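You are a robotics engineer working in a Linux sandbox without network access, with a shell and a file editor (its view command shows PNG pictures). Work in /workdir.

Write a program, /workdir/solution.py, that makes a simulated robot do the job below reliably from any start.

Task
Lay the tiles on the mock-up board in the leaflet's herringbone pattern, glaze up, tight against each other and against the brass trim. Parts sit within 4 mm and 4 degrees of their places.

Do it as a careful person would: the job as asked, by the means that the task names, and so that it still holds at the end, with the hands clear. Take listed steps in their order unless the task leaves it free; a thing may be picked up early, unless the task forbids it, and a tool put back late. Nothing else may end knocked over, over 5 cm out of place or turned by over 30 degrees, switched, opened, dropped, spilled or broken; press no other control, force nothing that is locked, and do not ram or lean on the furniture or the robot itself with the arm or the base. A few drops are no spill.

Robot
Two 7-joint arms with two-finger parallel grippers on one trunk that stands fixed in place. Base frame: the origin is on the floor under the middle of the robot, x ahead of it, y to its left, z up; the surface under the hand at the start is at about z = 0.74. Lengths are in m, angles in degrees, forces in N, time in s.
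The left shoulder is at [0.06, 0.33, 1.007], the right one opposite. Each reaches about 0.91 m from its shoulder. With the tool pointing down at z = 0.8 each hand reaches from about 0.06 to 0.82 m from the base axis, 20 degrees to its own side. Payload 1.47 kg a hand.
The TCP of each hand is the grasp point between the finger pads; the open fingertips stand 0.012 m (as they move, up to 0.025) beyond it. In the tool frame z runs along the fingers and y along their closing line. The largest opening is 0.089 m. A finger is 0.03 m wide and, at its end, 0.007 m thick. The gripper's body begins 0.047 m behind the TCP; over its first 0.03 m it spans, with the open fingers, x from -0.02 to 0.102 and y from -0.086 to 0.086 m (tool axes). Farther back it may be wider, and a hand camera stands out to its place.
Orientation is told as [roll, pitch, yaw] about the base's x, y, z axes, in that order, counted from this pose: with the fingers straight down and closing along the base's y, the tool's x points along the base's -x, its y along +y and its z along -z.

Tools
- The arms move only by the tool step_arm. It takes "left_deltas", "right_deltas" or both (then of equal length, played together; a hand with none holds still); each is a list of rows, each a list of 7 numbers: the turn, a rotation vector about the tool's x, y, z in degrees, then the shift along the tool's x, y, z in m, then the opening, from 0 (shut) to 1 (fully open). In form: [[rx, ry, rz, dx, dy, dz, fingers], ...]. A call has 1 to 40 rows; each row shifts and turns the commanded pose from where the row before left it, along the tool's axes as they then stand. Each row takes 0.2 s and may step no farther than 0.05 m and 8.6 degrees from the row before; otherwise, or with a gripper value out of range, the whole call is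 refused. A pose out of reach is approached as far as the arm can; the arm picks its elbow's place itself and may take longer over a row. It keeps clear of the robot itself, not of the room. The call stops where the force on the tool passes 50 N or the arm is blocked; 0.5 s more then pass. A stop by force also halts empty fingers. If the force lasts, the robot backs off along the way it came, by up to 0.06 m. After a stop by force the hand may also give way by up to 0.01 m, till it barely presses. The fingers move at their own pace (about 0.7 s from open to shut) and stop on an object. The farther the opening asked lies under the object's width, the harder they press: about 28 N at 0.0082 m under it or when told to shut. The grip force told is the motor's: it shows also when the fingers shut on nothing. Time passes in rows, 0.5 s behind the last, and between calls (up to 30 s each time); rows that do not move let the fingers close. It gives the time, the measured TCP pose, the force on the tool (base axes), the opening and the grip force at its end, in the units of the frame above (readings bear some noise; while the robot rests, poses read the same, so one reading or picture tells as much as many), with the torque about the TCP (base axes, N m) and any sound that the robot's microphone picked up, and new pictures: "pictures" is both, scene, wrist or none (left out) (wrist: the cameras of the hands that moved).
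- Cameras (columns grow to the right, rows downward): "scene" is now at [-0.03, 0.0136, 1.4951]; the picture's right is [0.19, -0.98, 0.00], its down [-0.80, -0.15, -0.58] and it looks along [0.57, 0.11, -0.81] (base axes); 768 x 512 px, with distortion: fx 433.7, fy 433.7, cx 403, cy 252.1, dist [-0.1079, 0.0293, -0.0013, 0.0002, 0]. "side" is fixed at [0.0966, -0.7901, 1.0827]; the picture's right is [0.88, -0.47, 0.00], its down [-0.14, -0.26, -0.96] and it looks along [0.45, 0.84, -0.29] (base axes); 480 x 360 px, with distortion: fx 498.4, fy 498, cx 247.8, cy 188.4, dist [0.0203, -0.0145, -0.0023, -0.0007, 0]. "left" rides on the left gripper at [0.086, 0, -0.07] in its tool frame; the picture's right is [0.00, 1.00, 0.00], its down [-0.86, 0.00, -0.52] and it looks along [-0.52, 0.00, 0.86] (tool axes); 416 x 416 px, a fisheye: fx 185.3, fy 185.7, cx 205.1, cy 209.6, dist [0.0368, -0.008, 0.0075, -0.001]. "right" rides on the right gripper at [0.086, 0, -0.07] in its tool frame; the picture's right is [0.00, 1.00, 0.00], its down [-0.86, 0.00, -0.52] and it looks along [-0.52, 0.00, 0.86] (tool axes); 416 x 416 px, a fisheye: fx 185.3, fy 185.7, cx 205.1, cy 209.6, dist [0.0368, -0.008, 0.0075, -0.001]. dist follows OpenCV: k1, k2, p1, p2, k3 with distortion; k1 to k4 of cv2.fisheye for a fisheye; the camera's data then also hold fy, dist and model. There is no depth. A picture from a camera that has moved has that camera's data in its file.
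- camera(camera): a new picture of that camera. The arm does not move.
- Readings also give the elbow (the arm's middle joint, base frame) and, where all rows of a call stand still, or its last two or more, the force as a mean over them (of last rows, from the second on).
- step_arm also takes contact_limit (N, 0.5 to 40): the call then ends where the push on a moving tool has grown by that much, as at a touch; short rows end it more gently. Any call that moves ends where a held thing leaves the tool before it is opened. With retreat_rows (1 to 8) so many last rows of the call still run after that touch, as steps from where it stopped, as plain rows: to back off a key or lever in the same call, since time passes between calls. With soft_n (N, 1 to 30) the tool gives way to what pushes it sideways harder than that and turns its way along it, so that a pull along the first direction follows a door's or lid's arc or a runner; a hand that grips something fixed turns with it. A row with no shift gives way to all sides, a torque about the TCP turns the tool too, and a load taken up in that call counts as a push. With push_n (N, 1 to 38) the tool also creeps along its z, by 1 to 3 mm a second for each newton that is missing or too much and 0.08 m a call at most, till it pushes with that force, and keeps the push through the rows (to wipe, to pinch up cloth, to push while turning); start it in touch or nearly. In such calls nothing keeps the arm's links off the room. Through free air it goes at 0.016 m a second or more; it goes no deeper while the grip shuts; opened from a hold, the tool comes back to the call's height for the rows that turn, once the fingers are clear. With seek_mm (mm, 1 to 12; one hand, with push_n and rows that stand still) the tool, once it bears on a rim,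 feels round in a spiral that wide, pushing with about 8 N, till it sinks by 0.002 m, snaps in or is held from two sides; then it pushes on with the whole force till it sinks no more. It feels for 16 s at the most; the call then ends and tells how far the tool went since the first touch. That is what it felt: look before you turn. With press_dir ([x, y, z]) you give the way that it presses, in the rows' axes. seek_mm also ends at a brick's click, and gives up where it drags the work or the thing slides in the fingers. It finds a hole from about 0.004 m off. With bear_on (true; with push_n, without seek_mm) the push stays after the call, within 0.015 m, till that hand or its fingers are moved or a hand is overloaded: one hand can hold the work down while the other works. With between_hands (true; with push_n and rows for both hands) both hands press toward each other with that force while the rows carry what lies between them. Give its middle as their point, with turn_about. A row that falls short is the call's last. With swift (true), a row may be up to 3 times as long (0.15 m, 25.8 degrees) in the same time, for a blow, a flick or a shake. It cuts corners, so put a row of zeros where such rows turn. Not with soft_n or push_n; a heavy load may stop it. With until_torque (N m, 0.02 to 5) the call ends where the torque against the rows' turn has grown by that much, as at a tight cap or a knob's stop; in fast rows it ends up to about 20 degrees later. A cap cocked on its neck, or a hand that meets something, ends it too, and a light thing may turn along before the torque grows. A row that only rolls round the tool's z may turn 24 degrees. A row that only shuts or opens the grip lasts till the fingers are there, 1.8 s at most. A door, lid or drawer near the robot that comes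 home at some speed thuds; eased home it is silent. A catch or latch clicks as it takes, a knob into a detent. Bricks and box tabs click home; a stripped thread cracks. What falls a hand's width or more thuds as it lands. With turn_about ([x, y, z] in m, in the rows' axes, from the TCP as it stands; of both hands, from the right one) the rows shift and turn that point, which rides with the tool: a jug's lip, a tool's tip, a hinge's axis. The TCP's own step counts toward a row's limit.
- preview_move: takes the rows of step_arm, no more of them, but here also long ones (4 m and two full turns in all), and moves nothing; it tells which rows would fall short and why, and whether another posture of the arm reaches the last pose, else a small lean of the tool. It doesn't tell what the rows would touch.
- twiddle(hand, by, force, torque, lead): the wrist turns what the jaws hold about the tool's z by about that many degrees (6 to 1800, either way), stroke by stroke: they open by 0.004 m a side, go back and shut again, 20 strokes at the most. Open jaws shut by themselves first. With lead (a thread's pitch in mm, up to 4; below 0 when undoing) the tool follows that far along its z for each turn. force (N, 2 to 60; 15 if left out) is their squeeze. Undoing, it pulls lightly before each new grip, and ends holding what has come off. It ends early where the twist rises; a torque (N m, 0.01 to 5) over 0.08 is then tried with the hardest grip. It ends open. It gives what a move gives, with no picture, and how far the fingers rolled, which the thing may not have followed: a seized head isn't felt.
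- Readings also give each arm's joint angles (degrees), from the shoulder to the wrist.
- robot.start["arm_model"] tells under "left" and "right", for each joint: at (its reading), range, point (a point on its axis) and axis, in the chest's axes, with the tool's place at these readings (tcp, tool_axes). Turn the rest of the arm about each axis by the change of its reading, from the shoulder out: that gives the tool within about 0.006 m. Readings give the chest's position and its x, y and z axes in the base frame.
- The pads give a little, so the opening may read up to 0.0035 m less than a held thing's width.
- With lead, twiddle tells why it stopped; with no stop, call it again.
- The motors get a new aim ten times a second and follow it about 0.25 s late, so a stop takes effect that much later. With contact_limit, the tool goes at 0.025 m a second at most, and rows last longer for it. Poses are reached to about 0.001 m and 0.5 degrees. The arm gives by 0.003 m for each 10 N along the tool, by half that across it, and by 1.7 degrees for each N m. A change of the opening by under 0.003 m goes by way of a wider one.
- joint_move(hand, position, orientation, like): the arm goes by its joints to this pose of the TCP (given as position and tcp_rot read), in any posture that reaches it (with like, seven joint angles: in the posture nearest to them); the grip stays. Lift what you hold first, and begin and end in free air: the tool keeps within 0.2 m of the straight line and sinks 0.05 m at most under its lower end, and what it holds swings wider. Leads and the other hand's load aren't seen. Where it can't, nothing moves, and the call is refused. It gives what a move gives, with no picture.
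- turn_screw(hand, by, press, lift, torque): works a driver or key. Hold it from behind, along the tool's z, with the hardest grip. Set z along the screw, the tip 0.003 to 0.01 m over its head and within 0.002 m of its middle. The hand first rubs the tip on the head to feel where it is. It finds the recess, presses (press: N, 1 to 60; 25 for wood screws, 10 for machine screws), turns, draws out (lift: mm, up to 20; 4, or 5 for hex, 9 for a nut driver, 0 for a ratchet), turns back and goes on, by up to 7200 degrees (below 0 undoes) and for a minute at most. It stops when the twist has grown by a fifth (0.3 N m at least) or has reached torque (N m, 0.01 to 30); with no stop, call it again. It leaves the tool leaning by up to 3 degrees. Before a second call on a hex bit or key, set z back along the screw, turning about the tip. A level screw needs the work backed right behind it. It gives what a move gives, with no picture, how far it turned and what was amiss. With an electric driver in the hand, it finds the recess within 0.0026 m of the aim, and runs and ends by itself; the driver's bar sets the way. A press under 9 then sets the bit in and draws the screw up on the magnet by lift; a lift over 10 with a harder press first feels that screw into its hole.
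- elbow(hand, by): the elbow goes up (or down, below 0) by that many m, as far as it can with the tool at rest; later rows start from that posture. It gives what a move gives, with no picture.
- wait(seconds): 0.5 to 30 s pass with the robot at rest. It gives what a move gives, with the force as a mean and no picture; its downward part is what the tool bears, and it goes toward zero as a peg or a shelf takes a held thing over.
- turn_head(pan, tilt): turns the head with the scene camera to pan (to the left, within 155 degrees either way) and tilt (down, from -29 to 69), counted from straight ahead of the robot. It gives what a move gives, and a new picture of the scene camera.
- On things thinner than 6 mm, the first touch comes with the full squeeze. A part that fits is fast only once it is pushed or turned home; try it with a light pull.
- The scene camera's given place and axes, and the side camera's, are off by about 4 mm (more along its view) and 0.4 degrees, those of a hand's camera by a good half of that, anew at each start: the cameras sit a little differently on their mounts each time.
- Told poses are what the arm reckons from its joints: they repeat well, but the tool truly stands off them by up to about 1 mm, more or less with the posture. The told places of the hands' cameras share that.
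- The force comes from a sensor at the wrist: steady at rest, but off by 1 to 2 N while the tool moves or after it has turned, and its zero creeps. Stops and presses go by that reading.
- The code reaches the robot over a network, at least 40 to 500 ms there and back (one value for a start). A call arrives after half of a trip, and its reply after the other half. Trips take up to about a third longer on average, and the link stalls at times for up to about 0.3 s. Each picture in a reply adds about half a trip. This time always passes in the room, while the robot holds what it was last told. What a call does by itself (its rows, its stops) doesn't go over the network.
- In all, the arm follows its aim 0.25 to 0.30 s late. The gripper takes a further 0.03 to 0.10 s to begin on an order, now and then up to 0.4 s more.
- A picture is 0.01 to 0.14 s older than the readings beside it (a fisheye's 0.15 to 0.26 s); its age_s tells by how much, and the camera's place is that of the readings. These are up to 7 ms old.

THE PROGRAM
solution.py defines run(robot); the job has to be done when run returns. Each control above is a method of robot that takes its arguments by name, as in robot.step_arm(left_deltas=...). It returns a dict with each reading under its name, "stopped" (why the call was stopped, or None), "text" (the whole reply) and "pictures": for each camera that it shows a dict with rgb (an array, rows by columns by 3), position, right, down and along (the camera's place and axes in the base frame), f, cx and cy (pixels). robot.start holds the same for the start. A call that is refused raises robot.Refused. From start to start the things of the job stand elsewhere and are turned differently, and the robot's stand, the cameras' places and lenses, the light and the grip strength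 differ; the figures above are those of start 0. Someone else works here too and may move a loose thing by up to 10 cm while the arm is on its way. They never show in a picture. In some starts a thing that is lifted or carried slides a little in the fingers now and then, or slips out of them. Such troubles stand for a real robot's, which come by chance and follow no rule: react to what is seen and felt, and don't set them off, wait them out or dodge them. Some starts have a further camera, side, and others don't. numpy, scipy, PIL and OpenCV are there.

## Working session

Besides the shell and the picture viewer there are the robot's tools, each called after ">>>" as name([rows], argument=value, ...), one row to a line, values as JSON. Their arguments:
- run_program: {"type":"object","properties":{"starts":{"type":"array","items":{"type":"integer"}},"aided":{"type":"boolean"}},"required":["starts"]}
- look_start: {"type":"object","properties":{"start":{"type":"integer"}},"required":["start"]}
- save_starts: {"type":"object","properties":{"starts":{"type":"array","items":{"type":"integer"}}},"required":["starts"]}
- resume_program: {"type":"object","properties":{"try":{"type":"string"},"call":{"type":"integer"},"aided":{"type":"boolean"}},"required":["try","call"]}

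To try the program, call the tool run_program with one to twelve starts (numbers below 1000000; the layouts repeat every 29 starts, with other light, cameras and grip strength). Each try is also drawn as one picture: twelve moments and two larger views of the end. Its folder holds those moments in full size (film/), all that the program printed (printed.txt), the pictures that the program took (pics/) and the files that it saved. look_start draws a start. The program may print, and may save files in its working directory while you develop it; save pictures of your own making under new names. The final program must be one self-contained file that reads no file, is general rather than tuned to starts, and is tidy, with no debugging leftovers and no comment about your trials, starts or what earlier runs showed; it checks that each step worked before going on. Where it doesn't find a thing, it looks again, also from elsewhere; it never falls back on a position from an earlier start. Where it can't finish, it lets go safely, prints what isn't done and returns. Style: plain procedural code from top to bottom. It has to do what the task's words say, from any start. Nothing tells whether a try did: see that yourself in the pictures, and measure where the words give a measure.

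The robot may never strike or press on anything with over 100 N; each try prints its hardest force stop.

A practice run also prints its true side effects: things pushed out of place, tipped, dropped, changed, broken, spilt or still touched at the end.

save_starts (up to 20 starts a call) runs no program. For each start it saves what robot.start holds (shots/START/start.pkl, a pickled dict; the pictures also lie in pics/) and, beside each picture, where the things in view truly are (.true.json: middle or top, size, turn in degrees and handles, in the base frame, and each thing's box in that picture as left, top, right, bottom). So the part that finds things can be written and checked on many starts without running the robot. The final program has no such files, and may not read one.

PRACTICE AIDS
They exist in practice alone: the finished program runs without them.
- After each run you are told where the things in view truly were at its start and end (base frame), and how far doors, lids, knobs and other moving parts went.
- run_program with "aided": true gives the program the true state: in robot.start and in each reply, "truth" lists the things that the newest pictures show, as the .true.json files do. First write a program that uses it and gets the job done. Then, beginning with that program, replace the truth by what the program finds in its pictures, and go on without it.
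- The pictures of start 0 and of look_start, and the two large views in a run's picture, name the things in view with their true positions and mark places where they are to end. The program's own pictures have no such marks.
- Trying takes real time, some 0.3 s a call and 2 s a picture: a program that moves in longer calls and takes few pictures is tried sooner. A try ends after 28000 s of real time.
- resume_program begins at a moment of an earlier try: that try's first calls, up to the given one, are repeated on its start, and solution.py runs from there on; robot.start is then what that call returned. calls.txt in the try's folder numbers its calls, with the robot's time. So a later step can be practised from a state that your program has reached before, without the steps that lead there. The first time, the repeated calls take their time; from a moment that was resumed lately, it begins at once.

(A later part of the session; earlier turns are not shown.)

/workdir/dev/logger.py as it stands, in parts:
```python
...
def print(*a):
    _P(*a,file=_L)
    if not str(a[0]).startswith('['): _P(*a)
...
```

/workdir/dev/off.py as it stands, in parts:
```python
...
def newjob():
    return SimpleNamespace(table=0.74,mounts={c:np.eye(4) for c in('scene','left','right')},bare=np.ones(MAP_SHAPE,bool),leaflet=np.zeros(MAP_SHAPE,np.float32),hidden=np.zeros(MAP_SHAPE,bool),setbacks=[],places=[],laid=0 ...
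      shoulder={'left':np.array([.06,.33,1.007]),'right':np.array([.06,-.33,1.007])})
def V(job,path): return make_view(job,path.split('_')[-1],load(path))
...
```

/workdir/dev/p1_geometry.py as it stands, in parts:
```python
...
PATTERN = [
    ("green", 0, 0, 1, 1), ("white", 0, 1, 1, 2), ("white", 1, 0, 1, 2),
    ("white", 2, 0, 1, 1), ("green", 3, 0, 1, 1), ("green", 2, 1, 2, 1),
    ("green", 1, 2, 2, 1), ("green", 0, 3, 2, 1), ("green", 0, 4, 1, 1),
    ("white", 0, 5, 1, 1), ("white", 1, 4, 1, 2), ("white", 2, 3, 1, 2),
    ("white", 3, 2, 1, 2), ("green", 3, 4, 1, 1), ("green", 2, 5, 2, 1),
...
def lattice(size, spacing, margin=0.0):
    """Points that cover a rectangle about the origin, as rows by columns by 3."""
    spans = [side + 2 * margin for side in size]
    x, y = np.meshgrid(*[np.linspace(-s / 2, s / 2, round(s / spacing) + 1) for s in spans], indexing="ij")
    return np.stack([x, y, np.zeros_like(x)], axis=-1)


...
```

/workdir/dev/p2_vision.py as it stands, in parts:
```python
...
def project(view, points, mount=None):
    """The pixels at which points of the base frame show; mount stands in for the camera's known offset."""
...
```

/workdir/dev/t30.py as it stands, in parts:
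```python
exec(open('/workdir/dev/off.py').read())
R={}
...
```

>>> run_program(starts=[105,106,107,108,109,110,111,112,113,114])

```text
start 105: the program ran to its end; ended at 1171 s after 427 calls; force stops 0; side effects: none; picture: runs/019_start105/film.png
truly, at the start (base frame, m): green half tile middle [0.573, -0.331, 0.745], turned -22.0 degrees; white backsplash tile middle [0.659, 0.357, 0.745], turned -82.0 degrees; white backsplash tile middle [0.718, -0.345, 0.745], turned 9.0 degrees; white half tile middle [0.323, -0.209, 0.745], turned 164.0 degrees; green half tile middle [0.783, 0.367, 0.745], turned -112.0 degrees; green backsplash tile middle [0.444, 0.516, 0.745], turned 81.0 degrees; green backsplash tile middle [0.659, -0.176, 0.745], turned -89.0 degrees; green backsplash tile middle [0.398, 0.323, 0.745], turned -152.0 degrees; green half tile middle [0.59, 0.48, 0.745], turned -13.0 degrees; white half tile middle [0.447, -0.233, 0.745], turned 53.0 degrees; white backsplash tile middle [0.56, -0.152, 0.745], turned -102.0 degrees; white backsplash tile middle [0.868, 0.437, 0.745], turned -97.0 degrees; white backsplash tile middle [0.556, 0.363, 0.745], turned -88.0 degrees; green half tile middle [0.395, -0.403, 0.745], turned -174.0 degrees; green backsplash tile middle [0.665, 0.626, 0.745], turned -83.0 degrees
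truly, at the end (base frame, m): green half tile middle [0.685, 0.027, 0.763], turned 0.0 degrees; white backsplash tile middle [0.685, 0.151, 0.763], turned -90.0 degrees; white backsplash tile middle [0.586, 0.051, 0.763], turned -90.0 degrees; white half tile middle [0.685, -0.023, 0.763], turned -180.0 degrees; green half tile middle [0.536, 0.226, 0.763], turned -90.0 degrees; green backsplash tile middle [0.66, 0.076, 0.763], turned -180.0 degrees; green backsplash tile middle [0.561, -0.023, 0.763], turned 180.0 degrees; green backsplash tile middle [0.561, 0.176, 0.763], turned -180.0 degrees; green half tile middle [0.685, 0.226, 0.763], turned 0.0 degrees; white half tile middle [0.586, 0.226, 0.763], turned 90.0 degrees; white backsplash tile middle [0.636, 0.002, 0.763], turned -90.0 degrees; white backsplash tile middle [0.536, 0.101, 0.763], turned 90.0 degrees; white backsplash tile middle [0.636, 0.201, 0.763], turned -90.0 degrees; green half tile middle [0.536, 0.027, 0.763], turned -180.0 degrees; green backsplash tile middle [0.611, 0.126, 0.763], turned 0.0 degrees
Setback: the green tile slipped out of the fingers
Setback: the green tile slipped out of the fingers
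Setback: the white tile slipped out of the fingers
Setback: the white tile slipped out of the fingers
All 15 tiles are laid and checked.

start 106: the program ran to its end; ended at 1076 s after 378 calls; force stops 0; side effects: none; picture: runs/019_start106/film.png
truly, at the start (base frame, m): green half tile middle [0.769, -0.453, 0.745], turned -45.0 degrees; white backsplash tile middle [0.733, 0.308, 0.745], turned -31.0 degrees; white backsplash tile middle [0.814, -0.28, 0.745], turned 10.0 degrees; white half tile middle [0.456, -0.259, 0.745], turned 13.0 degrees; green half tile middle [0.91, 0.292, 0.745], turned 37.0 degrees; green backsplash tile middle [0.457, 0.36, 0.745], turned -150.0 degrees; green backsplash tile middle [0.693, -0.274, 0.745], turned 120.0 degrees; green backsplash tile middle [0.463, 0.166, 0.745], turned 179.0 degrees; green half tile middle [0.61, 0.465, 0.745], turned 177.0 degrees; white half tile middle [0.602, -0.391, 0.745], turned -123.0 degrees; white backsplash tile middle [0.581, -0.298, 0.745], turned -4.0 degrees; white backsplash tile middle [0.822, 0.451, 0.745], turned 83.0 degrees; white backsplash tile middle [0.582, 0.282, 0.745], turned -112.0 degrees; green half tile middle [0.474, -0.402, 0.745], turned 131.0 degrees; green backsplash tile middle [0.715, 0.496, 0.745], turned 112.0 degrees
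truly, at the end (base frame, m): green half tile middle [0.735, -0.074, 0.763], turned 0.0 degrees; white backsplash tile middle [0.686, 0.1, 0.763], turned -90.0 degrees; white backsplash tile middle [0.635, -0.049, 0.763], turned 90.0 degrees; white half tile middle [0.636, 0.125, 0.763], turned 0.0 degrees; green half tile middle [0.586, -0.073, 0.763], turned -90.0 degrees; green backsplash tile middle [0.61, -0.123, 0.763], turned 0.0 degrees; green backsplash tile middle [0.661, 0.026, 0.763], turned 0.0 degrees; green backsplash tile middle [0.611, 0.076, 0.763], turned 180.0 degrees; green half tile middle [0.735, 0.125, 0.763], turned -180.0 degrees; white half tile middle [0.735, -0.123, 0.763], turned -90.0 degrees; white backsplash tile middle [0.686, -0.099, 0.763], turned 90.0 degrees; white backsplash tile middle [0.586, 0.001, 0.763], turned -90.0 degrees; white backsplash tile middle [0.735, 0.051, 0.763], turned -90.0 degrees; green half tile middle [0.586, 0.125, 0.763], turned 180.0 degrees; green backsplash tile middle [0.71, -0.024, 0.763], turned -180.0 degrees
Setback: the white tile slipped out of the fingers
All 15 tiles are laid and checked.

start 107: the program ran to its end; ended at 976 s after 360 calls; force stops 0; side effects: none; picture: runs/019_start107/film.png
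truly, at the start (base frame, m): green half tile middle [0.649, -0.355, 0.745], turned -55.0 degrees; white backsplash tile middle [0.694, 0.324, 0.745], turned 30.0 degrees; white backsplash tile middle [0.772, -0.248, 0.745], turned -69.0 degrees; white half tile middle [0.331, -0.046, 0.745], turned 67.0 degrees; green half tile middle [0.805, 0.308, 0.745], turned 66.0 degrees; green backsplash tile middle [0.47, 0.577, 0.745], turned -4.0 degrees; green backsplash tile middle [0.673, -0.187, 0.745], turned -92.0 degrees; green backsplash tile middle [0.459, 0.412, 0.745], turned 89.0 degrees; green half tile middle [0.537, 0.406, 0.745], turned 179.0 degrees; white half tile middle [0.534, -0.408, 0.745], turned -14.0 degrees; white backsplash tile middle [0.551, -0.193, 0.745], turned -21.0 degrees; white backsplash tile middle [0.828, 0.465, 0.745], turned -47.0 degrees; white backsplash tile middle [0.542, 0.309, 0.745], turned -106.0 degrees; green half tile middle [0.547, -0.31, 0.745], turned -62.0 degrees; green backsplash tile middle [0.669, 0.484, 0.745], turned -77.0 degrees
truly, at the end (base frame, m): green half tile middle [0.685, -0.024, 0.763], turned 0.0 degrees; white backsplash tile middle [0.636, 0.151, 0.763], turned 90.0 degrees; white backsplash tile middle [0.585, 0.002, 0.763], turned -90.0 degrees; white half tile middle [0.586, 0.176, 0.763], turned 90.0 degrees; green half tile middle [0.535, -0.023, 0.763], turned 0.0 degrees; green backsplash tile middle [0.561, -0.074, 0.763], turned 0.0 degrees; green backsplash tile middle [0.56, 0.126, 0.763], turned 180.0 degrees; green backsplash tile middle [0.611, 0.076, 0.763], turned 180.0 degrees; green half tile middle [0.685, 0.176, 0.763], turned -180.0 degrees; white half tile middle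 [0.685, -0.074, 0.763], turned 0.0 degrees; white backsplash tile middle [0.636, -0.048, 0.763], turned -90.0 degrees; white backsplash tile middle [0.535, 0.051, 0.763], turned -90.0 degrees; white backsplash tile middle [0.685, 0.101, 0.763], turned -90.0 degrees; green half tile middle [0.536, 0.176, 0.763], turned 0.0 degrees; green backsplash tile middle [0.66, 0.026, 0.763], turned 0.0 degrees
All 15 tiles are laid and checked.

start 108: the program ran to its end; ended at 1026 s after 357 calls; force stops 0; side effects: none; picture: runs/019_start108/film.png
truly, at the start (base frame, m): green half tile middle [0.729, -0.315, 0.745], turned -117.0 degrees; white backsplash tile middle [0.705, 0.327, 0.745], turned 90.0 degrees; white backsplash tile middle [0.864, -0.245, 0.745], turned 17.0 degrees; white half tile middle [0.339, -0.138, 0.745], turned 115.0 degrees; green half tile middle [0.818, 0.287, 0.745], turned -95.0 degrees; green backsplash tile middle [0.524, 0.502, 0.745], turned -94.0 degrees; green backsplash tile middle [0.734, -0.205, 0.745], turned -64.0 degrees; green backsplash tile middle [0.437, 0.36, 0.745], turned 97.0 degrees; green half tile middle [0.657, 0.575, 0.745], turned -158.0 degrees; white half tile middle [0.562, -0.288, 0.745], turned 47.0 degrees; white backsplash tile middle [0.567, -0.205, 0.745], turned 171.0 degrees; white backsplash tile middle [0.827, 0.517, 0.745], turned 130.0 degrees; white backsplash tile middle [0.553, 0.342, 0.745], turned -90.0 degrees; green half tile middle [0.398, -0.365, 0.745], turned 176.0 degrees; green backsplash tile middle [0.622, 0.417, 0.745], turned -95.0 degrees
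truly, at the end (base frame, m): green half tile middle [0.586, 0.176, 0.763], turned -90.0 degrees; white backsplash tile middle [0.735, 0.101, 0.763], turned 90.0 degrees; white backsplash tile middle [0.635, 0.002, 0.763], turned 90.0 degrees; white half tile middle [0.636, 0.176, 0.763], turned -180.0 degrees; green half tile middle [0.586, -0.023, 0.763], turned -90.0 degrees; green backsplash tile middle [0.611, -0.074, 0.763], turned -180.0 degrees; green backsplash tile middle [0.661, 0.076, 0.763], turned 180.0 degrees; green backsplash tile middle [0.611, 0.126, 0.763], turned 180.0 degrees; green half tile middle [0.735, 0.176, 0.763], turned -180.0 degrees; white half tile middle [0.735, -0.073, 0.763], turned 90.0 degrees; white backsplash tile middle [0.686, -0.048, 0.763], turned -90.0 degrees; white backsplash tile middle [0.585, 0.051, 0.763], turned 90.0 degrees; white backsplash tile middle [0.686, 0.151, 0.763], turned -90.0 degrees; green half tile middle [0.735, -0.023, 0.763], turned -180.0 degrees; green backsplash tile middle [0.71, 0.026, 0.763], turned 0.0 degrees
Setback: a finger met something beside the white tile
All 15 tiles are laid and checked.

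start 109: the program ran to its end; ended at 978 s after 373 calls; force stops 0; side effects: none; picture: runs/019_start109/film.png
truly, at the start (base frame, m): green half tile middle [0.654, -0.397, 0.745], turned -20.0 degrees; white backsplash tile middle [0.659, 0.303, 0.745], turned -90.0 degrees; white backsplash tile middle [0.855, -0.231, 0.745], turned -55.0 degrees; white half tile middle [0.378, -0.105, 0.745], turned -168.0 degrees; green half tile middle [0.761, 0.336, 0.745], turned 109.0 degrees; green backsplash tile middle [0.322, 0.401, 0.745], turned -13.0 degrees; green backsplash tile middle [0.71, -0.277, 0.745], turned 129.0 degrees; green backsplash tile middle [0.359, 0.231, 0.745], turned -29.0 degrees; green half tile middle [0.573, 0.432, 0.745], turned 49.0 degrees; white half tile middle [0.512, -0.327, 0.745], turned -50.0 degrees; white backsplash tile middle [0.554, -0.211, 0.745], turned -107.0 degrees; white backsplash tile middle [0.801, 0.471, 0.745], turned -126.0 degrees; white backsplash tile middle [0.477, 0.311, 0.745], turned -68.0 degrees; green half tile middle [0.565, -0.451, 0.745], turned 177.0 degrees; green backsplash tile middle [0.68, 0.481, 0.745], turned -86.0 degrees
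truly, at the end (base frame, m): green half tile middle [0.685, -0.023, 0.763], turned 0.0 degrees; white backsplash tile middle [0.685, 0.101, 0.763], turned -90.0 degrees; white backsplash tile middle [0.535, 0.051, 0.763], turned 90.0 degrees; white half tile middle [0.586, 0.176, 0.763], turned -90.0 degrees; green half tile middle [0.536, 0.176, 0.763], turned 90.0 degrees; green backsplash tile middle [0.56, -0.073, 0.763], turned 0.0 degrees; green backsplash tile middle [0.66, 0.026, 0.763], turned -180.0 degrees; green backsplash tile middle [0.561, 0.126, 0.763], turned 0.0 degrees; green half tile middle [0.685, 0.176, 0.763], turned 0.0 degrees; white half tile middle [0.685, -0.073, 0.763], turned 0.0 degrees; white backsplash tile middle [0.636, -0.049, 0.763], turned -90.0 degrees; white backsplash tile middle [0.585, 0.002, 0.763], turned 90.0 degrees; white backsplash tile middle [0.636, 0.151, 0.763], turned -90.0 degrees; green half tile middle [0.535, -0.023, 0.763], turned 180.0 degrees; green backsplash tile middle [0.611, 0.076, 0.763], turned 0.0 degrees
Setback: the white tile slipped out of the fingers
All 15 tiles are laid and checked.

start 110: the program ran to its end; ended at 941 s after 357 calls; force stops 0; side effects: none; picture: runs/019_start110/film.png
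truly, at the start (base frame, m): green half tile middle [0.667, -0.342, 0.745], turned 32.0 degrees; white backsplash tile middle [0.657, 0.408, 0.745], turned -80.0 degrees; white backsplash tile middle [0.794, -0.061, 0.745], turned -37.0 degrees; white half tile middle [0.396, 0.019, 0.745], turned -31.0 degrees; green half tile middle [0.752, 0.41, 0.745], turned -99.0 degrees; green backsplash tile middle [0.434, 0.589, 0.745], turned 14.0 degrees; green backsplash tile middle [0.682, -0.111, 0.745], turned -84.0 degrees; green backsplash tile middle [0.285, 0.373, 0.745], turned -168.0 degrees; green half tile middle [0.449, 0.48, 0.745], turned -120.0 degrees; white half tile middle [0.683, -0.238, 0.745], turned -102.0 degrees; white backsplash tile middle [0.573, -0.099, 0.745], turned -97.0 degrees; white backsplash tile middle [0.822, 0.574, 0.745], turned 136.0 degrees; white backsplash tile middle [0.561, 0.397, 0.745], turned -88.0 degrees; green half tile middle [0.487, -0.177, 0.745], turned -81.0 degrees; green backsplash tile middle [0.691, 0.548, 0.745], turned -136.0 degrees
truly, at the end (base frame, m): green half tile middle [0.685, 0.077, 0.763], turned 90.0 degrees; white backsplash tile middle [0.685, 0.201, 0.763], turned -90.0 degrees; white backsplash tile middle [0.585, 0.102, 0.763], turned 90.0 degrees; white half tile middle [0.586, 0.276, 0.763], turned 0.0 degrees; green half tile middle [0.536, 0.077, 0.763], turned 180.0 degrees; green backsplash tile middle [0.561, 0.226, 0.763], turned 0.0 degrees; green backsplash tile middle [0.611, 0.176, 0.763], turned 0.0 degrees; green backsplash tile middle [0.66, 0.126, 0.763], turned 180.0 degrees; green half tile middle [0.685, 0.276, 0.763], turned -180.0 degrees; white half tile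 middle [0.685, 0.027, 0.763], turned -90.0 degrees; white backsplash tile middle [0.636, 0.052, 0.763], turned -90.0 degrees; white backsplash tile middle [0.536, 0.151, 0.763], turned 90.0 degrees; white backsplash tile middle [0.636, 0.251, 0.763], turned -90.0 degrees; green half tile middle [0.536, 0.276, 0.763], turned 0.0 degrees; green backsplash tile middle [0.56, 0.027, 0.763], turned 180.0 degrees
Setback: the fingers did not close on the green tile
Setback: the green tile slipped out of the fingers
All 15 tiles are laid and checked.

start 111: the program ran to its end; ended at 967 s after 361 calls; force stops 0; side effects: none; picture: runs/019_start111/film.png
truly, at the start (base frame, m): green half tile middle [0.64, -0.416, 0.745], turned 72.0 degrees; white backsplash tile middle [0.66, 0.317, 0.745], turned -94.0 degrees; white backsplash tile middle [0.687, -0.314, 0.745], turned 77.0 degrees; white half tile middle [0.379, -0.25, 0.745], turned 175.0 degrees; green half tile middle [0.832, 0.306, 0.745], turned 92.0 degrees; green backsplash tile middle [0.363, 0.417, 0.745], turned 150.0 degrees; green backsplash tile middle [0.689, -0.188, 0.745], turned -75.0 degrees; green backsplash tile middle [0.444, 0.302, 0.745], turned -133.0 degrees; green half tile middle [0.59, 0.486, 0.745], turned -113.0 degrees; white half tile middle [0.571, -0.318, 0.745], turned -91.0 degrees; white backsplash tile middle [0.559, -0.204, 0.745], turned -91.0 degrees; white backsplash tile middle [0.808, 0.403, 0.745], turned 113.0 degrees; white backsplash tile middle [0.568, 0.348, 0.745], turned 123.0 degrees; green half tile middle [0.488, -0.244, 0.745], turned 17.0 degrees; green backsplash tile middle [0.685, 0.448, 0.745], turned -120.0 degrees
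truly, at the end (base frame, m): green half tile middle [0.536, 0.176, 0.763], turned 90.0 degrees; white backsplash tile middle [0.636, 0.151, 0.763], turned -90.0 degrees; white backsplash tile middle [0.585, 0.002, 0.763], turned 90.0 degrees; white half tile middle [0.586, 0.176, 0.763], turned 180.0 degrees; green half tile middle [0.535, -0.023, 0.763], turned 90.0 degrees; green backsplash tile middle [0.611, 0.076, 0.763], turned 180.0 degrees; green backsplash tile middle [0.561, 0.126, 0.763], turned 0.0 degrees; green backsplash tile middle [0.66, 0.026, 0.763], turned 0.0 degrees; green half tile middle [0.685, 0.176, 0.763], turned -180.0 degrees; white half tile middle [0.685, -0.073, 0.763], turned -90.0 degrees; white backsplash tile middle [0.636, -0.048, 0.763], turned -90.0 degrees; white backsplash tile middle [0.535, 0.051, 0.763], turned 90.0 degrees; white backsplash tile middle [0.685, 0.101, 0.763], turned 90.0 degrees; green half tile middle [0.685, -0.023, 0.763], turned 0.0 degrees; green backsplash tile middle [0.56, -0.073, 0.763], turned 180.0 degrees
Setback: a finger met something beside the green half tile
All 15 tiles are laid and checked.

start 112: the program ran to its end; ended at 940 s after 355 calls; force stops 0; side effects: none; picture: runs/019_start112/film.png
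truly, at the start (base frame, m): green half tile middle [0.643, -0.376, 0.745], turned 13.0 degrees; white backsplash tile middle [0.673, 0.356, 0.745], turned -78.0 degrees; white backsplash tile middle [0.751, -0.209, 0.745], turned 97.0 degrees; white half tile middle [0.435, -0.165, 0.745], turned -7.0 degrees; green half tile middle [0.758, 0.255, 0.745], turned -107.0 degrees; green backsplash tile middle [0.456, 0.541, 0.745], turned 130.0 degrees; green backsplash tile middle [0.664, -0.206, 0.745], turned -97.0 degrees; green backsplash tile middle [0.398, 0.267, 0.745], turned -148.0 degrees; green half tile middle [0.58, 0.428, 0.745], turned -20.0 degrees; white half tile middle [0.526, -0.382, 0.745], turned 133.0 degrees; white backsplash tile middle [0.562, -0.196, 0.745], turned -87.0 degrees; white backsplash tile middle [0.856, 0.324, 0.745], turned -122.0 degrees; white backsplash tile middle [0.531, 0.316, 0.745], turned -119.0 degrees; green half tile middle [0.295, -0.262, 0.745], turned -169.0 degrees; green backsplash tile middle [0.748, 0.495, 0.745], turned -178.0 degrees
truly, at the end (base frame, m): green half tile middle [0.536, 0.176, 0.763], turned 0.0 degrees; white backsplash tile middle [0.585, 0.002, 0.763], turned 90.0 degrees; white backsplash tile middle [0.636, -0.049, 0.763], turned 90.0 degrees; white half tile middle [0.586, 0.176, 0.763], turned 0.0 degrees; green half tile middle [0.536, -0.023, 0.763], turned 180.0 degrees; green backsplash tile middle [0.611, 0.076, 0.763], turned 180.0 degrees; green backsplash tile middle [0.561, 0.126, 0.763], turned 180.0 degrees; green backsplash tile middle [0.66, 0.026, 0.763], turned -180.0 degrees; green half tile middle [0.685, 0.176, 0.763], turned 0.0 degrees; white half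 tile middle [0.685, -0.073, 0.763], turned -180.0 degrees; white backsplash tile middle [0.636, 0.151, 0.763], turned -90.0 degrees; white backsplash tile middle [0.535, 0.051, 0.763], turned 90.0 degrees; white backsplash tile middle [0.685, 0.101, 0.763], turned -90.0 degrees; green half tile middle [0.685, -0.024, 0.763], turned -90.0 degrees; green backsplash tile middle [0.561, -0.074, 0.763], turned -180.0 degrees
Setback: the fingers did not close on the white tile
All 15 tiles are laid and checked.

start 113: the program ran to its end; ended at 1053 s after 368 calls; force stops 0; side effects: none; picture: runs/019_start113/film.png
truly, at the start (base frame, m): green half tile middle [0.772, -0.311, 0.745], turned -96.0 degrees; white backsplash tile middle [0.65, 0.297, 0.745], turned -84.0 degrees; white backsplash tile middle [0.847, -0.165, 0.745], turned 93.0 degrees; white half tile middle [0.352, -0.085, 0.745], turned 168.0 degrees; green half tile middle [0.75, 0.273, 0.745], turned -90.0 degrees; green backsplash tile middle [0.303, 0.418, 0.745], turned 8.0 degrees; green backsplash tile middle [0.692, -0.196, 0.745], turned -66.0 degrees; green backsplash tile middle [0.361, 0.307, 0.745], turned -46.0 degrees; green half tile middle [0.451, 0.449, 0.745], turned -137.0 degrees; white half tile middle [0.681, -0.404, 0.745], turned -72.0 degrees; white backsplash tile middle [0.57, -0.203, 0.745], turned 128.0 degrees; white backsplash tile middle [0.827, 0.48, 0.745], turned -106.0 degrees; white backsplash tile middle [0.542, 0.323, 0.745], turned -147.0 degrees; green half tile middle [0.42, -0.176, 0.745], turned 148.0 degrees; green backsplash tile middle [0.677, 0.443, 0.745], turned 79.0 degrees
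truly, at the end (base frame, m): green half tile middle [0.685, -0.023, 0.763], turned -90.0 degrees; white backsplash tile middle [0.685, 0.101, 0.763], turned -90.0 degrees; white backsplash tile middle [0.536, 0.051, 0.763], turned 90.0 degrees; white half tile middle [0.586, 0.176, 0.763], turned -180.0 degrees; green half tile middle [0.535, -0.023, 0.763], turned -90.0 degrees; green backsplash tile middle [0.561, -0.073, 0.763], turned 0.0 degrees; green backsplash tile middle [0.611, 0.076, 0.763], turned 0.0 degrees; green backsplash tile middle [0.561, 0.126, 0.763], turned 0.0 degrees; green half tile middle [0.685, 0.176, 0.763], turned -180.0 degrees; white half tile middle [0.685, -0.073, 0.763], turned -90.0 degrees; white backsplash tile middle [0.636, -0.049, 0.763], turned 90.0 degrees; white backsplash tile middle [0.585, 0.002, 0.763], turned 90.0 degrees; white backsplash tile middle [0.636, 0.151, 0.763], turned -90.0 degrees; green half tile middle [0.536, 0.176, 0.763], turned 180.0 degrees; green backsplash tile middle [0.66, 0.026, 0.763], turned -180.0 degrees
Setback: the white tile slipped out of the fingers
All 15 tiles are laid and checked.

start 114: the program ran to its end; ended at 978 s after 357 calls; force stops 0; side effects: none; picture: runs/019_start114/film.png
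truly, at the start (base frame, m): green half tile middle [0.688, -0.384, 0.745], turned -144.0 degrees; white backsplash tile middle [0.784, 0.148, 0.745], turned -92.0 degrees; white backsplash tile middle [0.751, -0.263, 0.745], turned 92.0 degrees; white half tile middle [0.402, -0.197, 0.745], turned -92.0 degrees; green half tile middle [0.741, 0.273, 0.745], turned -97.0 degrees; green backsplash tile middle [0.343, 0.436, 0.745], turned -153.0 degrees; green backsplash tile middle [0.64, -0.254, 0.745], turned -103.0 degrees; green backsplash tile middle [0.334, 0.216, 0.745], turned -176.0 degrees; green half tile middle [0.689, 0.455, 0.745], turned -88.0 degrees; white half tile middle [0.466, -0.467, 0.745], turned -44.0 degrees; white backsplash tile middle [0.536, -0.272, 0.745], turned -48.0 degrees; white backsplash tile middle [0.79, 0.392, 0.745], turned 59.0 degrees; white backsplash tile middle [0.497, 0.324, 0.745], turned -57.0 degrees; green half tile middle [0.361, -0.313, 0.745], turned 25.0 degrees; green backsplash tile middle [0.637, 0.296, 0.745], turned -78.0 degrees
truly, at the end (base frame, m): green half tile middle [0.685, -0.074, 0.763], turned -90.0 degrees; white backsplash tile middle [0.536, 0.001, 0.763], turned -90.0 degrees; white backsplash tile middle [0.636, 0.101, 0.763], turned 90.0 degrees; white half tile middle [0.586, 0.126, 0.763], turned -90.0 degrees; green half tile middle [0.536, 0.126, 0.763], turned -90.0 degrees; green backsplash tile middle [0.561, -0.124, 0.763], turned -180.0 degrees; green backsplash tile middle [0.611, 0.026, 0.763], turned 180.0 degrees; green backsplash tile middle [0.66, -0.024, 0.763], turned -180.0 degrees; green half tile middle [0.685, 0.126, 0.763], turned -90.0 degrees; white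 half tile middle [0.685, -0.123, 0.763], turned 0.0 degrees; white backsplash tile middle [0.636, -0.099, 0.763], turned -90.0 degrees; white backsplash tile middle [0.585, -0.048, 0.763], turned 90.0 degrees; white backsplash tile middle [0.685, 0.051, 0.763], turned -90.0 degrees; green half tile middle [0.536, -0.073, 0.763], turned 0.0 degrees; green backsplash tile middle [0.561, 0.076, 0.763], turned 0.0 degrees
Setback: a finger met something beside the green half tile
All 15 tiles are laid and checked.
```

```bash
cd /workdir; ls runs/019_start105 runs/019_start105/film; cat dev/off.py | head -40; ls runs/019_start105/pics | tail -8
```

```text
runs/019_start105:
calls.txt
film
film.png
pics
printed.txt
solution.py

runs/019_start105/film:
00_0s.png
01_48s.png
02_106s.png
03_173s.png
04_251s.png
05_382s.png
06_524s.png
07_641s.png
08_733s.png
09_853s.png
10_1028s.png
11_1171s.png
import json,glob,pickle,time,sys
for f in sorted(glob.glob('/workdir/dev/p[0-9]_*.py')): exec(compile(open(f).read(),f,'exec'))
np.set_printoptions(precision=4,suppress=True,linewidth=170)
def load(path):
    c=json.load(open(path+'.json')); c={k:(np.array(v) if isinstance(v,list) else v) for k,v in c.items()}
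    c['rgb']=cv2.imread(path+'.png')[:,:,::-1].copy(); return c
def newjob():
    return SimpleNamespace(table=0.74,mounts={c:np.eye(4) for c in('scene','left','right')},bare=np.ones(MAP_SHAPE,bool),leaflet=np.zeros(MAP_SHAPE,np.float32),hidden=np.zeros(MAP_SHAPE,bool),setbacks=[],places=[],laid=0,loose=[],noted=[],failures=[],
      shoulder={'left':np.array([.06,.33,1.007]),'right':np.array([.06,-.33,1.007])})
def V(job,path): return make_view(job,path.split('_')[-1],load(path))
def desc(t): return 'None' if t is None else f"{t.name} {t.pose[:3,3]} yaw {heading(t.pose):.1f} tilt {tilt(t.pose):.1f}"
def truetile(t): return make_tile(t['name'].split()[0],SIDE if 'half' in t['name'] else 2*SIDE,frame(np.add(t['centre'],[0,0,.005]),yaw=t['yaw']))
def draw(view,tiles,sc=2,im=None,col=(0,0,255)):
    if im is None: im=cv2.resize(view.lens['rgb'][:,:,::-1],None,fx=sc,fy=sc,interpolation=cv2.INTER_CUBIC)
    for t in tiles:
        c=corners(t.size); P=np.vstack([np.linspace(a,b,6) for a,b in zip(c,np.roll(c,-1,0))])
        cv2.polylines(im,[np.int32(((project(view,transform(t.pose,P))+.5)*sc-.5)*16)],True,col if t.colour=='green' else (255,0,0),1,cv2.LINE_AA,4)
    return im
def case(path):
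    c=pickle.load(open(path,'rb')); job=SimpleNamespace(**c['job'])
    if hasattr(job,'leaflet'): job.hidden=job.leaflet
    job.leaflet=np.zeros(MAP_SHAPE,np.float32)
    for k in('bare','hidden'): setattr(job,k,np.unpackbits(getattr(job,k)).reshape(MAP_SHAPE)>0)
    views=[make_view(job,v['camera'],{**v['lens'],'rgb':cv2.imdecode(v['lens']['rgb'],1)}) for v in c['views']]
    return job,views,c['args'],c
471_left.json
471_left.png
472_left.json
472_left.png
473_left.json
473_left.png
474_left.json
474_left.png
```

View /workdir/runs/019_start105/film.png

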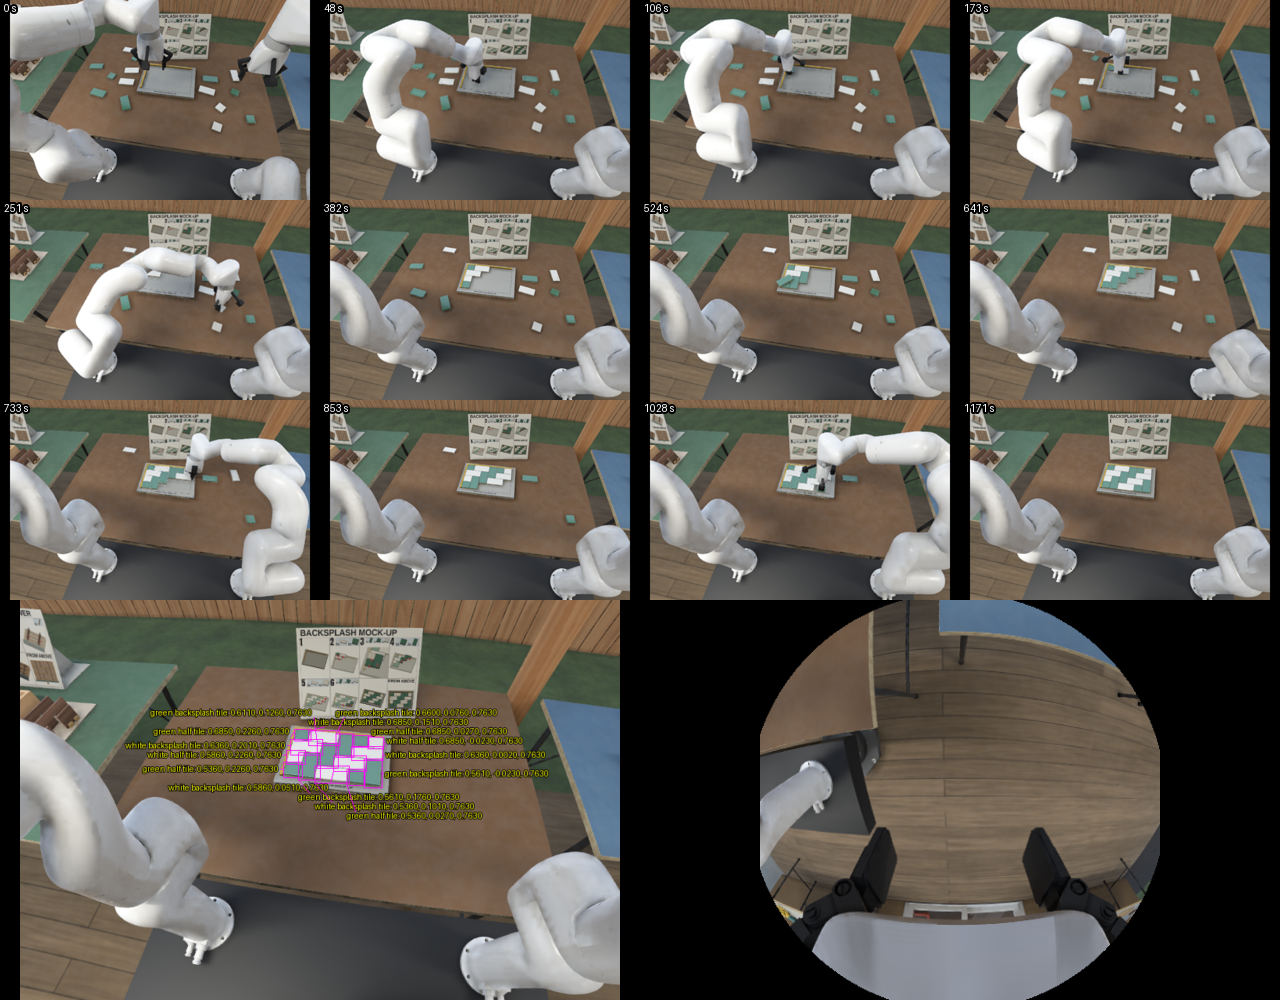

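```bash
cd /workdir && cat > dev/endcheck.py <<'E'
import glob,json,sys,cv2,numpy as np
exec(open('/workdir/dev/off.py').read())
ends={
105:"gh .685 .027;w .685 .151;w .586 .051;wh .685 -.023;gh .536 .226;g .66 .076;g .561 -.023;g .561 .176;gh .685 .226;wh .586 .226;w .636 .002;w .536 .101;w .636 .201;gh .536 .027;g .611 .126",
106:"gh .735 -.074;w .686 .1;w .635 -.049;wh .636 .125;gh .586 -.073;g .61 -.123;g .661 .026;g .611 .076;gh .735 .125;wh .735 -.123;w .686 -.099;w .586 .001;w .735 .051;gh .586 .125;g .71 -.024",
107:"gh .685 -.024;w .636 .151;w .585 .002;wh .586 .176;gh .535 -.023;g .561 -.074;g .56 .126;g .611 .076;gh .685 .176;wh .685 -.074;w .636 -.048;w .535 .051;w .685 .101;gh .536 .176;g .66 .026",
108:"gh .586 .176;w .735 .101;w .635 .002;wh .636 .176;gh .586 -.023;g .611 -.074;g .661 .076;g .611 .126;gh .735 .176;wh .735 -.073;w .686 -.048;w .585 .051;w .686 .151;gh .735 -.023;g .71 .026",
109:"gh .685 -.023;w .685 .101;w .535 .051;wh .586 .176;gh .536 .176;g .56 -.073;g .66 .026;g .561 .126;gh .685 .176;wh .685 -.073;w .636 -.049;w .585 .002;w .636 .151;gh .535 -.023;g .611 .076",
110:"gh .685 .077;w .685 .201;w .585 .102;wh .586 .276;gh .536 .077;g .561 .226;g .611 .176;g .66 .126;gh .685 .276;wh .685 .027;w .636 .052;w .536 .151;w .636 .251;gh .536 .276;g .56 .027",
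111:"gh .536 .176;w .636 .151;w .585 .002;wh .586 .176;gh .535 -.023;g .611 .076;g .561 .126;g .66 .026;gh .685 .176;wh .685 -.073;w .636 -.048;w .535 .051;w .685 .101;gh .685 -.023;g .56 -.073",
112:"gh .536 .176;w .585 .002;w .636 -.049;wh .586 .176;gh .536 -.023;g .611 .076;g .561 .126;g .66 .026;gh .685 .176;wh .685 -.073;w .636 .151;w .535 .051;w .685 .101;gh .685 -.024;g .561 -.074",
113:"gh .685 -.023;w .685 .101;w .536 .051;wh .586 .176;gh .535 -.023;g .561 -.073;g .611 .076;g .561 .126;gh .685 .176;wh .685 -.073;w .636 -.049;w .585 .002;w .636 .151;gh .536 .176;g .66 .026",
114:"gh .685 -.074;w .536 .001;w .636 .101;wh .586 .126;gh .536 .126;g .561 -.124;g .611 .026;g .66 -.024;gh .685 .126;wh .685 -.123;w .636 -.099;w .585 -.048;w .685 .051;gh .536 -.073;g .561 .076"}
ims=[]
for s,e in ends.items():
    T=[(x.split()[0],np.array(x.split()[1:],float)) for x in e.split(';')]
    c=max((p for k,p in T if k=='gh'),key=sum)-[.075,.125]
    c=np.array([0.61+0.05*round((c[0]-.61)/.05),0.05*round(c[1]/.05)])
    err=[]
    for col,r,cc,rs,cs in PATTERN:
        k=col[0]+('h' if rs*cs==1 else ''); n=c+[.1-.05*(r+rs/2),.15-.05*(cc+cs/2)]
        err.append(min(norm(p-n) for kk,p in T if kk==k))
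    print(s,c,'worst %.1f mm'%(1000*max(err)))
    job=newjob()
    fs=sorted(glob.glob(f'/workdir/runs/019_start{s}/pics/*.png'),key=lambda f:int(f.split('/')[-1].split('_')[0]))
    last=max(i for i,f in enumerate(fs) if 'scene' in f)
    v=V(job,fs[last+2][:-4])
    P=(lattice((.28,.38),.001)+[*c,.768])[::-1,::-1]
    im=cv2.remap(v.lens['rgb'][:,:,::-1].copy(),np.float32(project(v,P)),None,cv2.INTER_CUBIC)
    cv2.putText(im,str(s),(5,272),0,.6,(0,0,255),2); ims.append(im)
ims+= [np.zeros_like(ims[0])]*2
cv2.imwrite('/workdir/pics/ends019.png',np.vstack([np.hstack(ims[i:i+4]) for i in (0,4,8)]))
E
mkdir -p pics; python3 dev/endcheck.py; grep -il "thud\|crack" runs/019_*/calls.txt; head -5 runs/019_start105/calls.txt | cut -c1-200
```

```text
105 [0.61 0.1 ] worst 2.2 mm
106 [0.66 0.  ] worst 2.2 mm
107 [0.61 0.05] worst 2.2 mm
108 [0.66 0.05] worst 2.2 mm
109 [0.61 0.05] worst 2.0 mm
110 [0.61 0.15] worst 2.2 mm
111 [0.61 0.05] worst 2.2 mm
112 [0.61 0.05] worst 2.2 mm
113 [0.61 0.05] worst 2.2 mm
114 [0.61 0.  ] worst 2.2 mm
1 3.2 s joint_move
2 7.0 s joint_move
3 8.0 s turn_head
4 15.5 s step_arm
5 18.5 s step_arm
```

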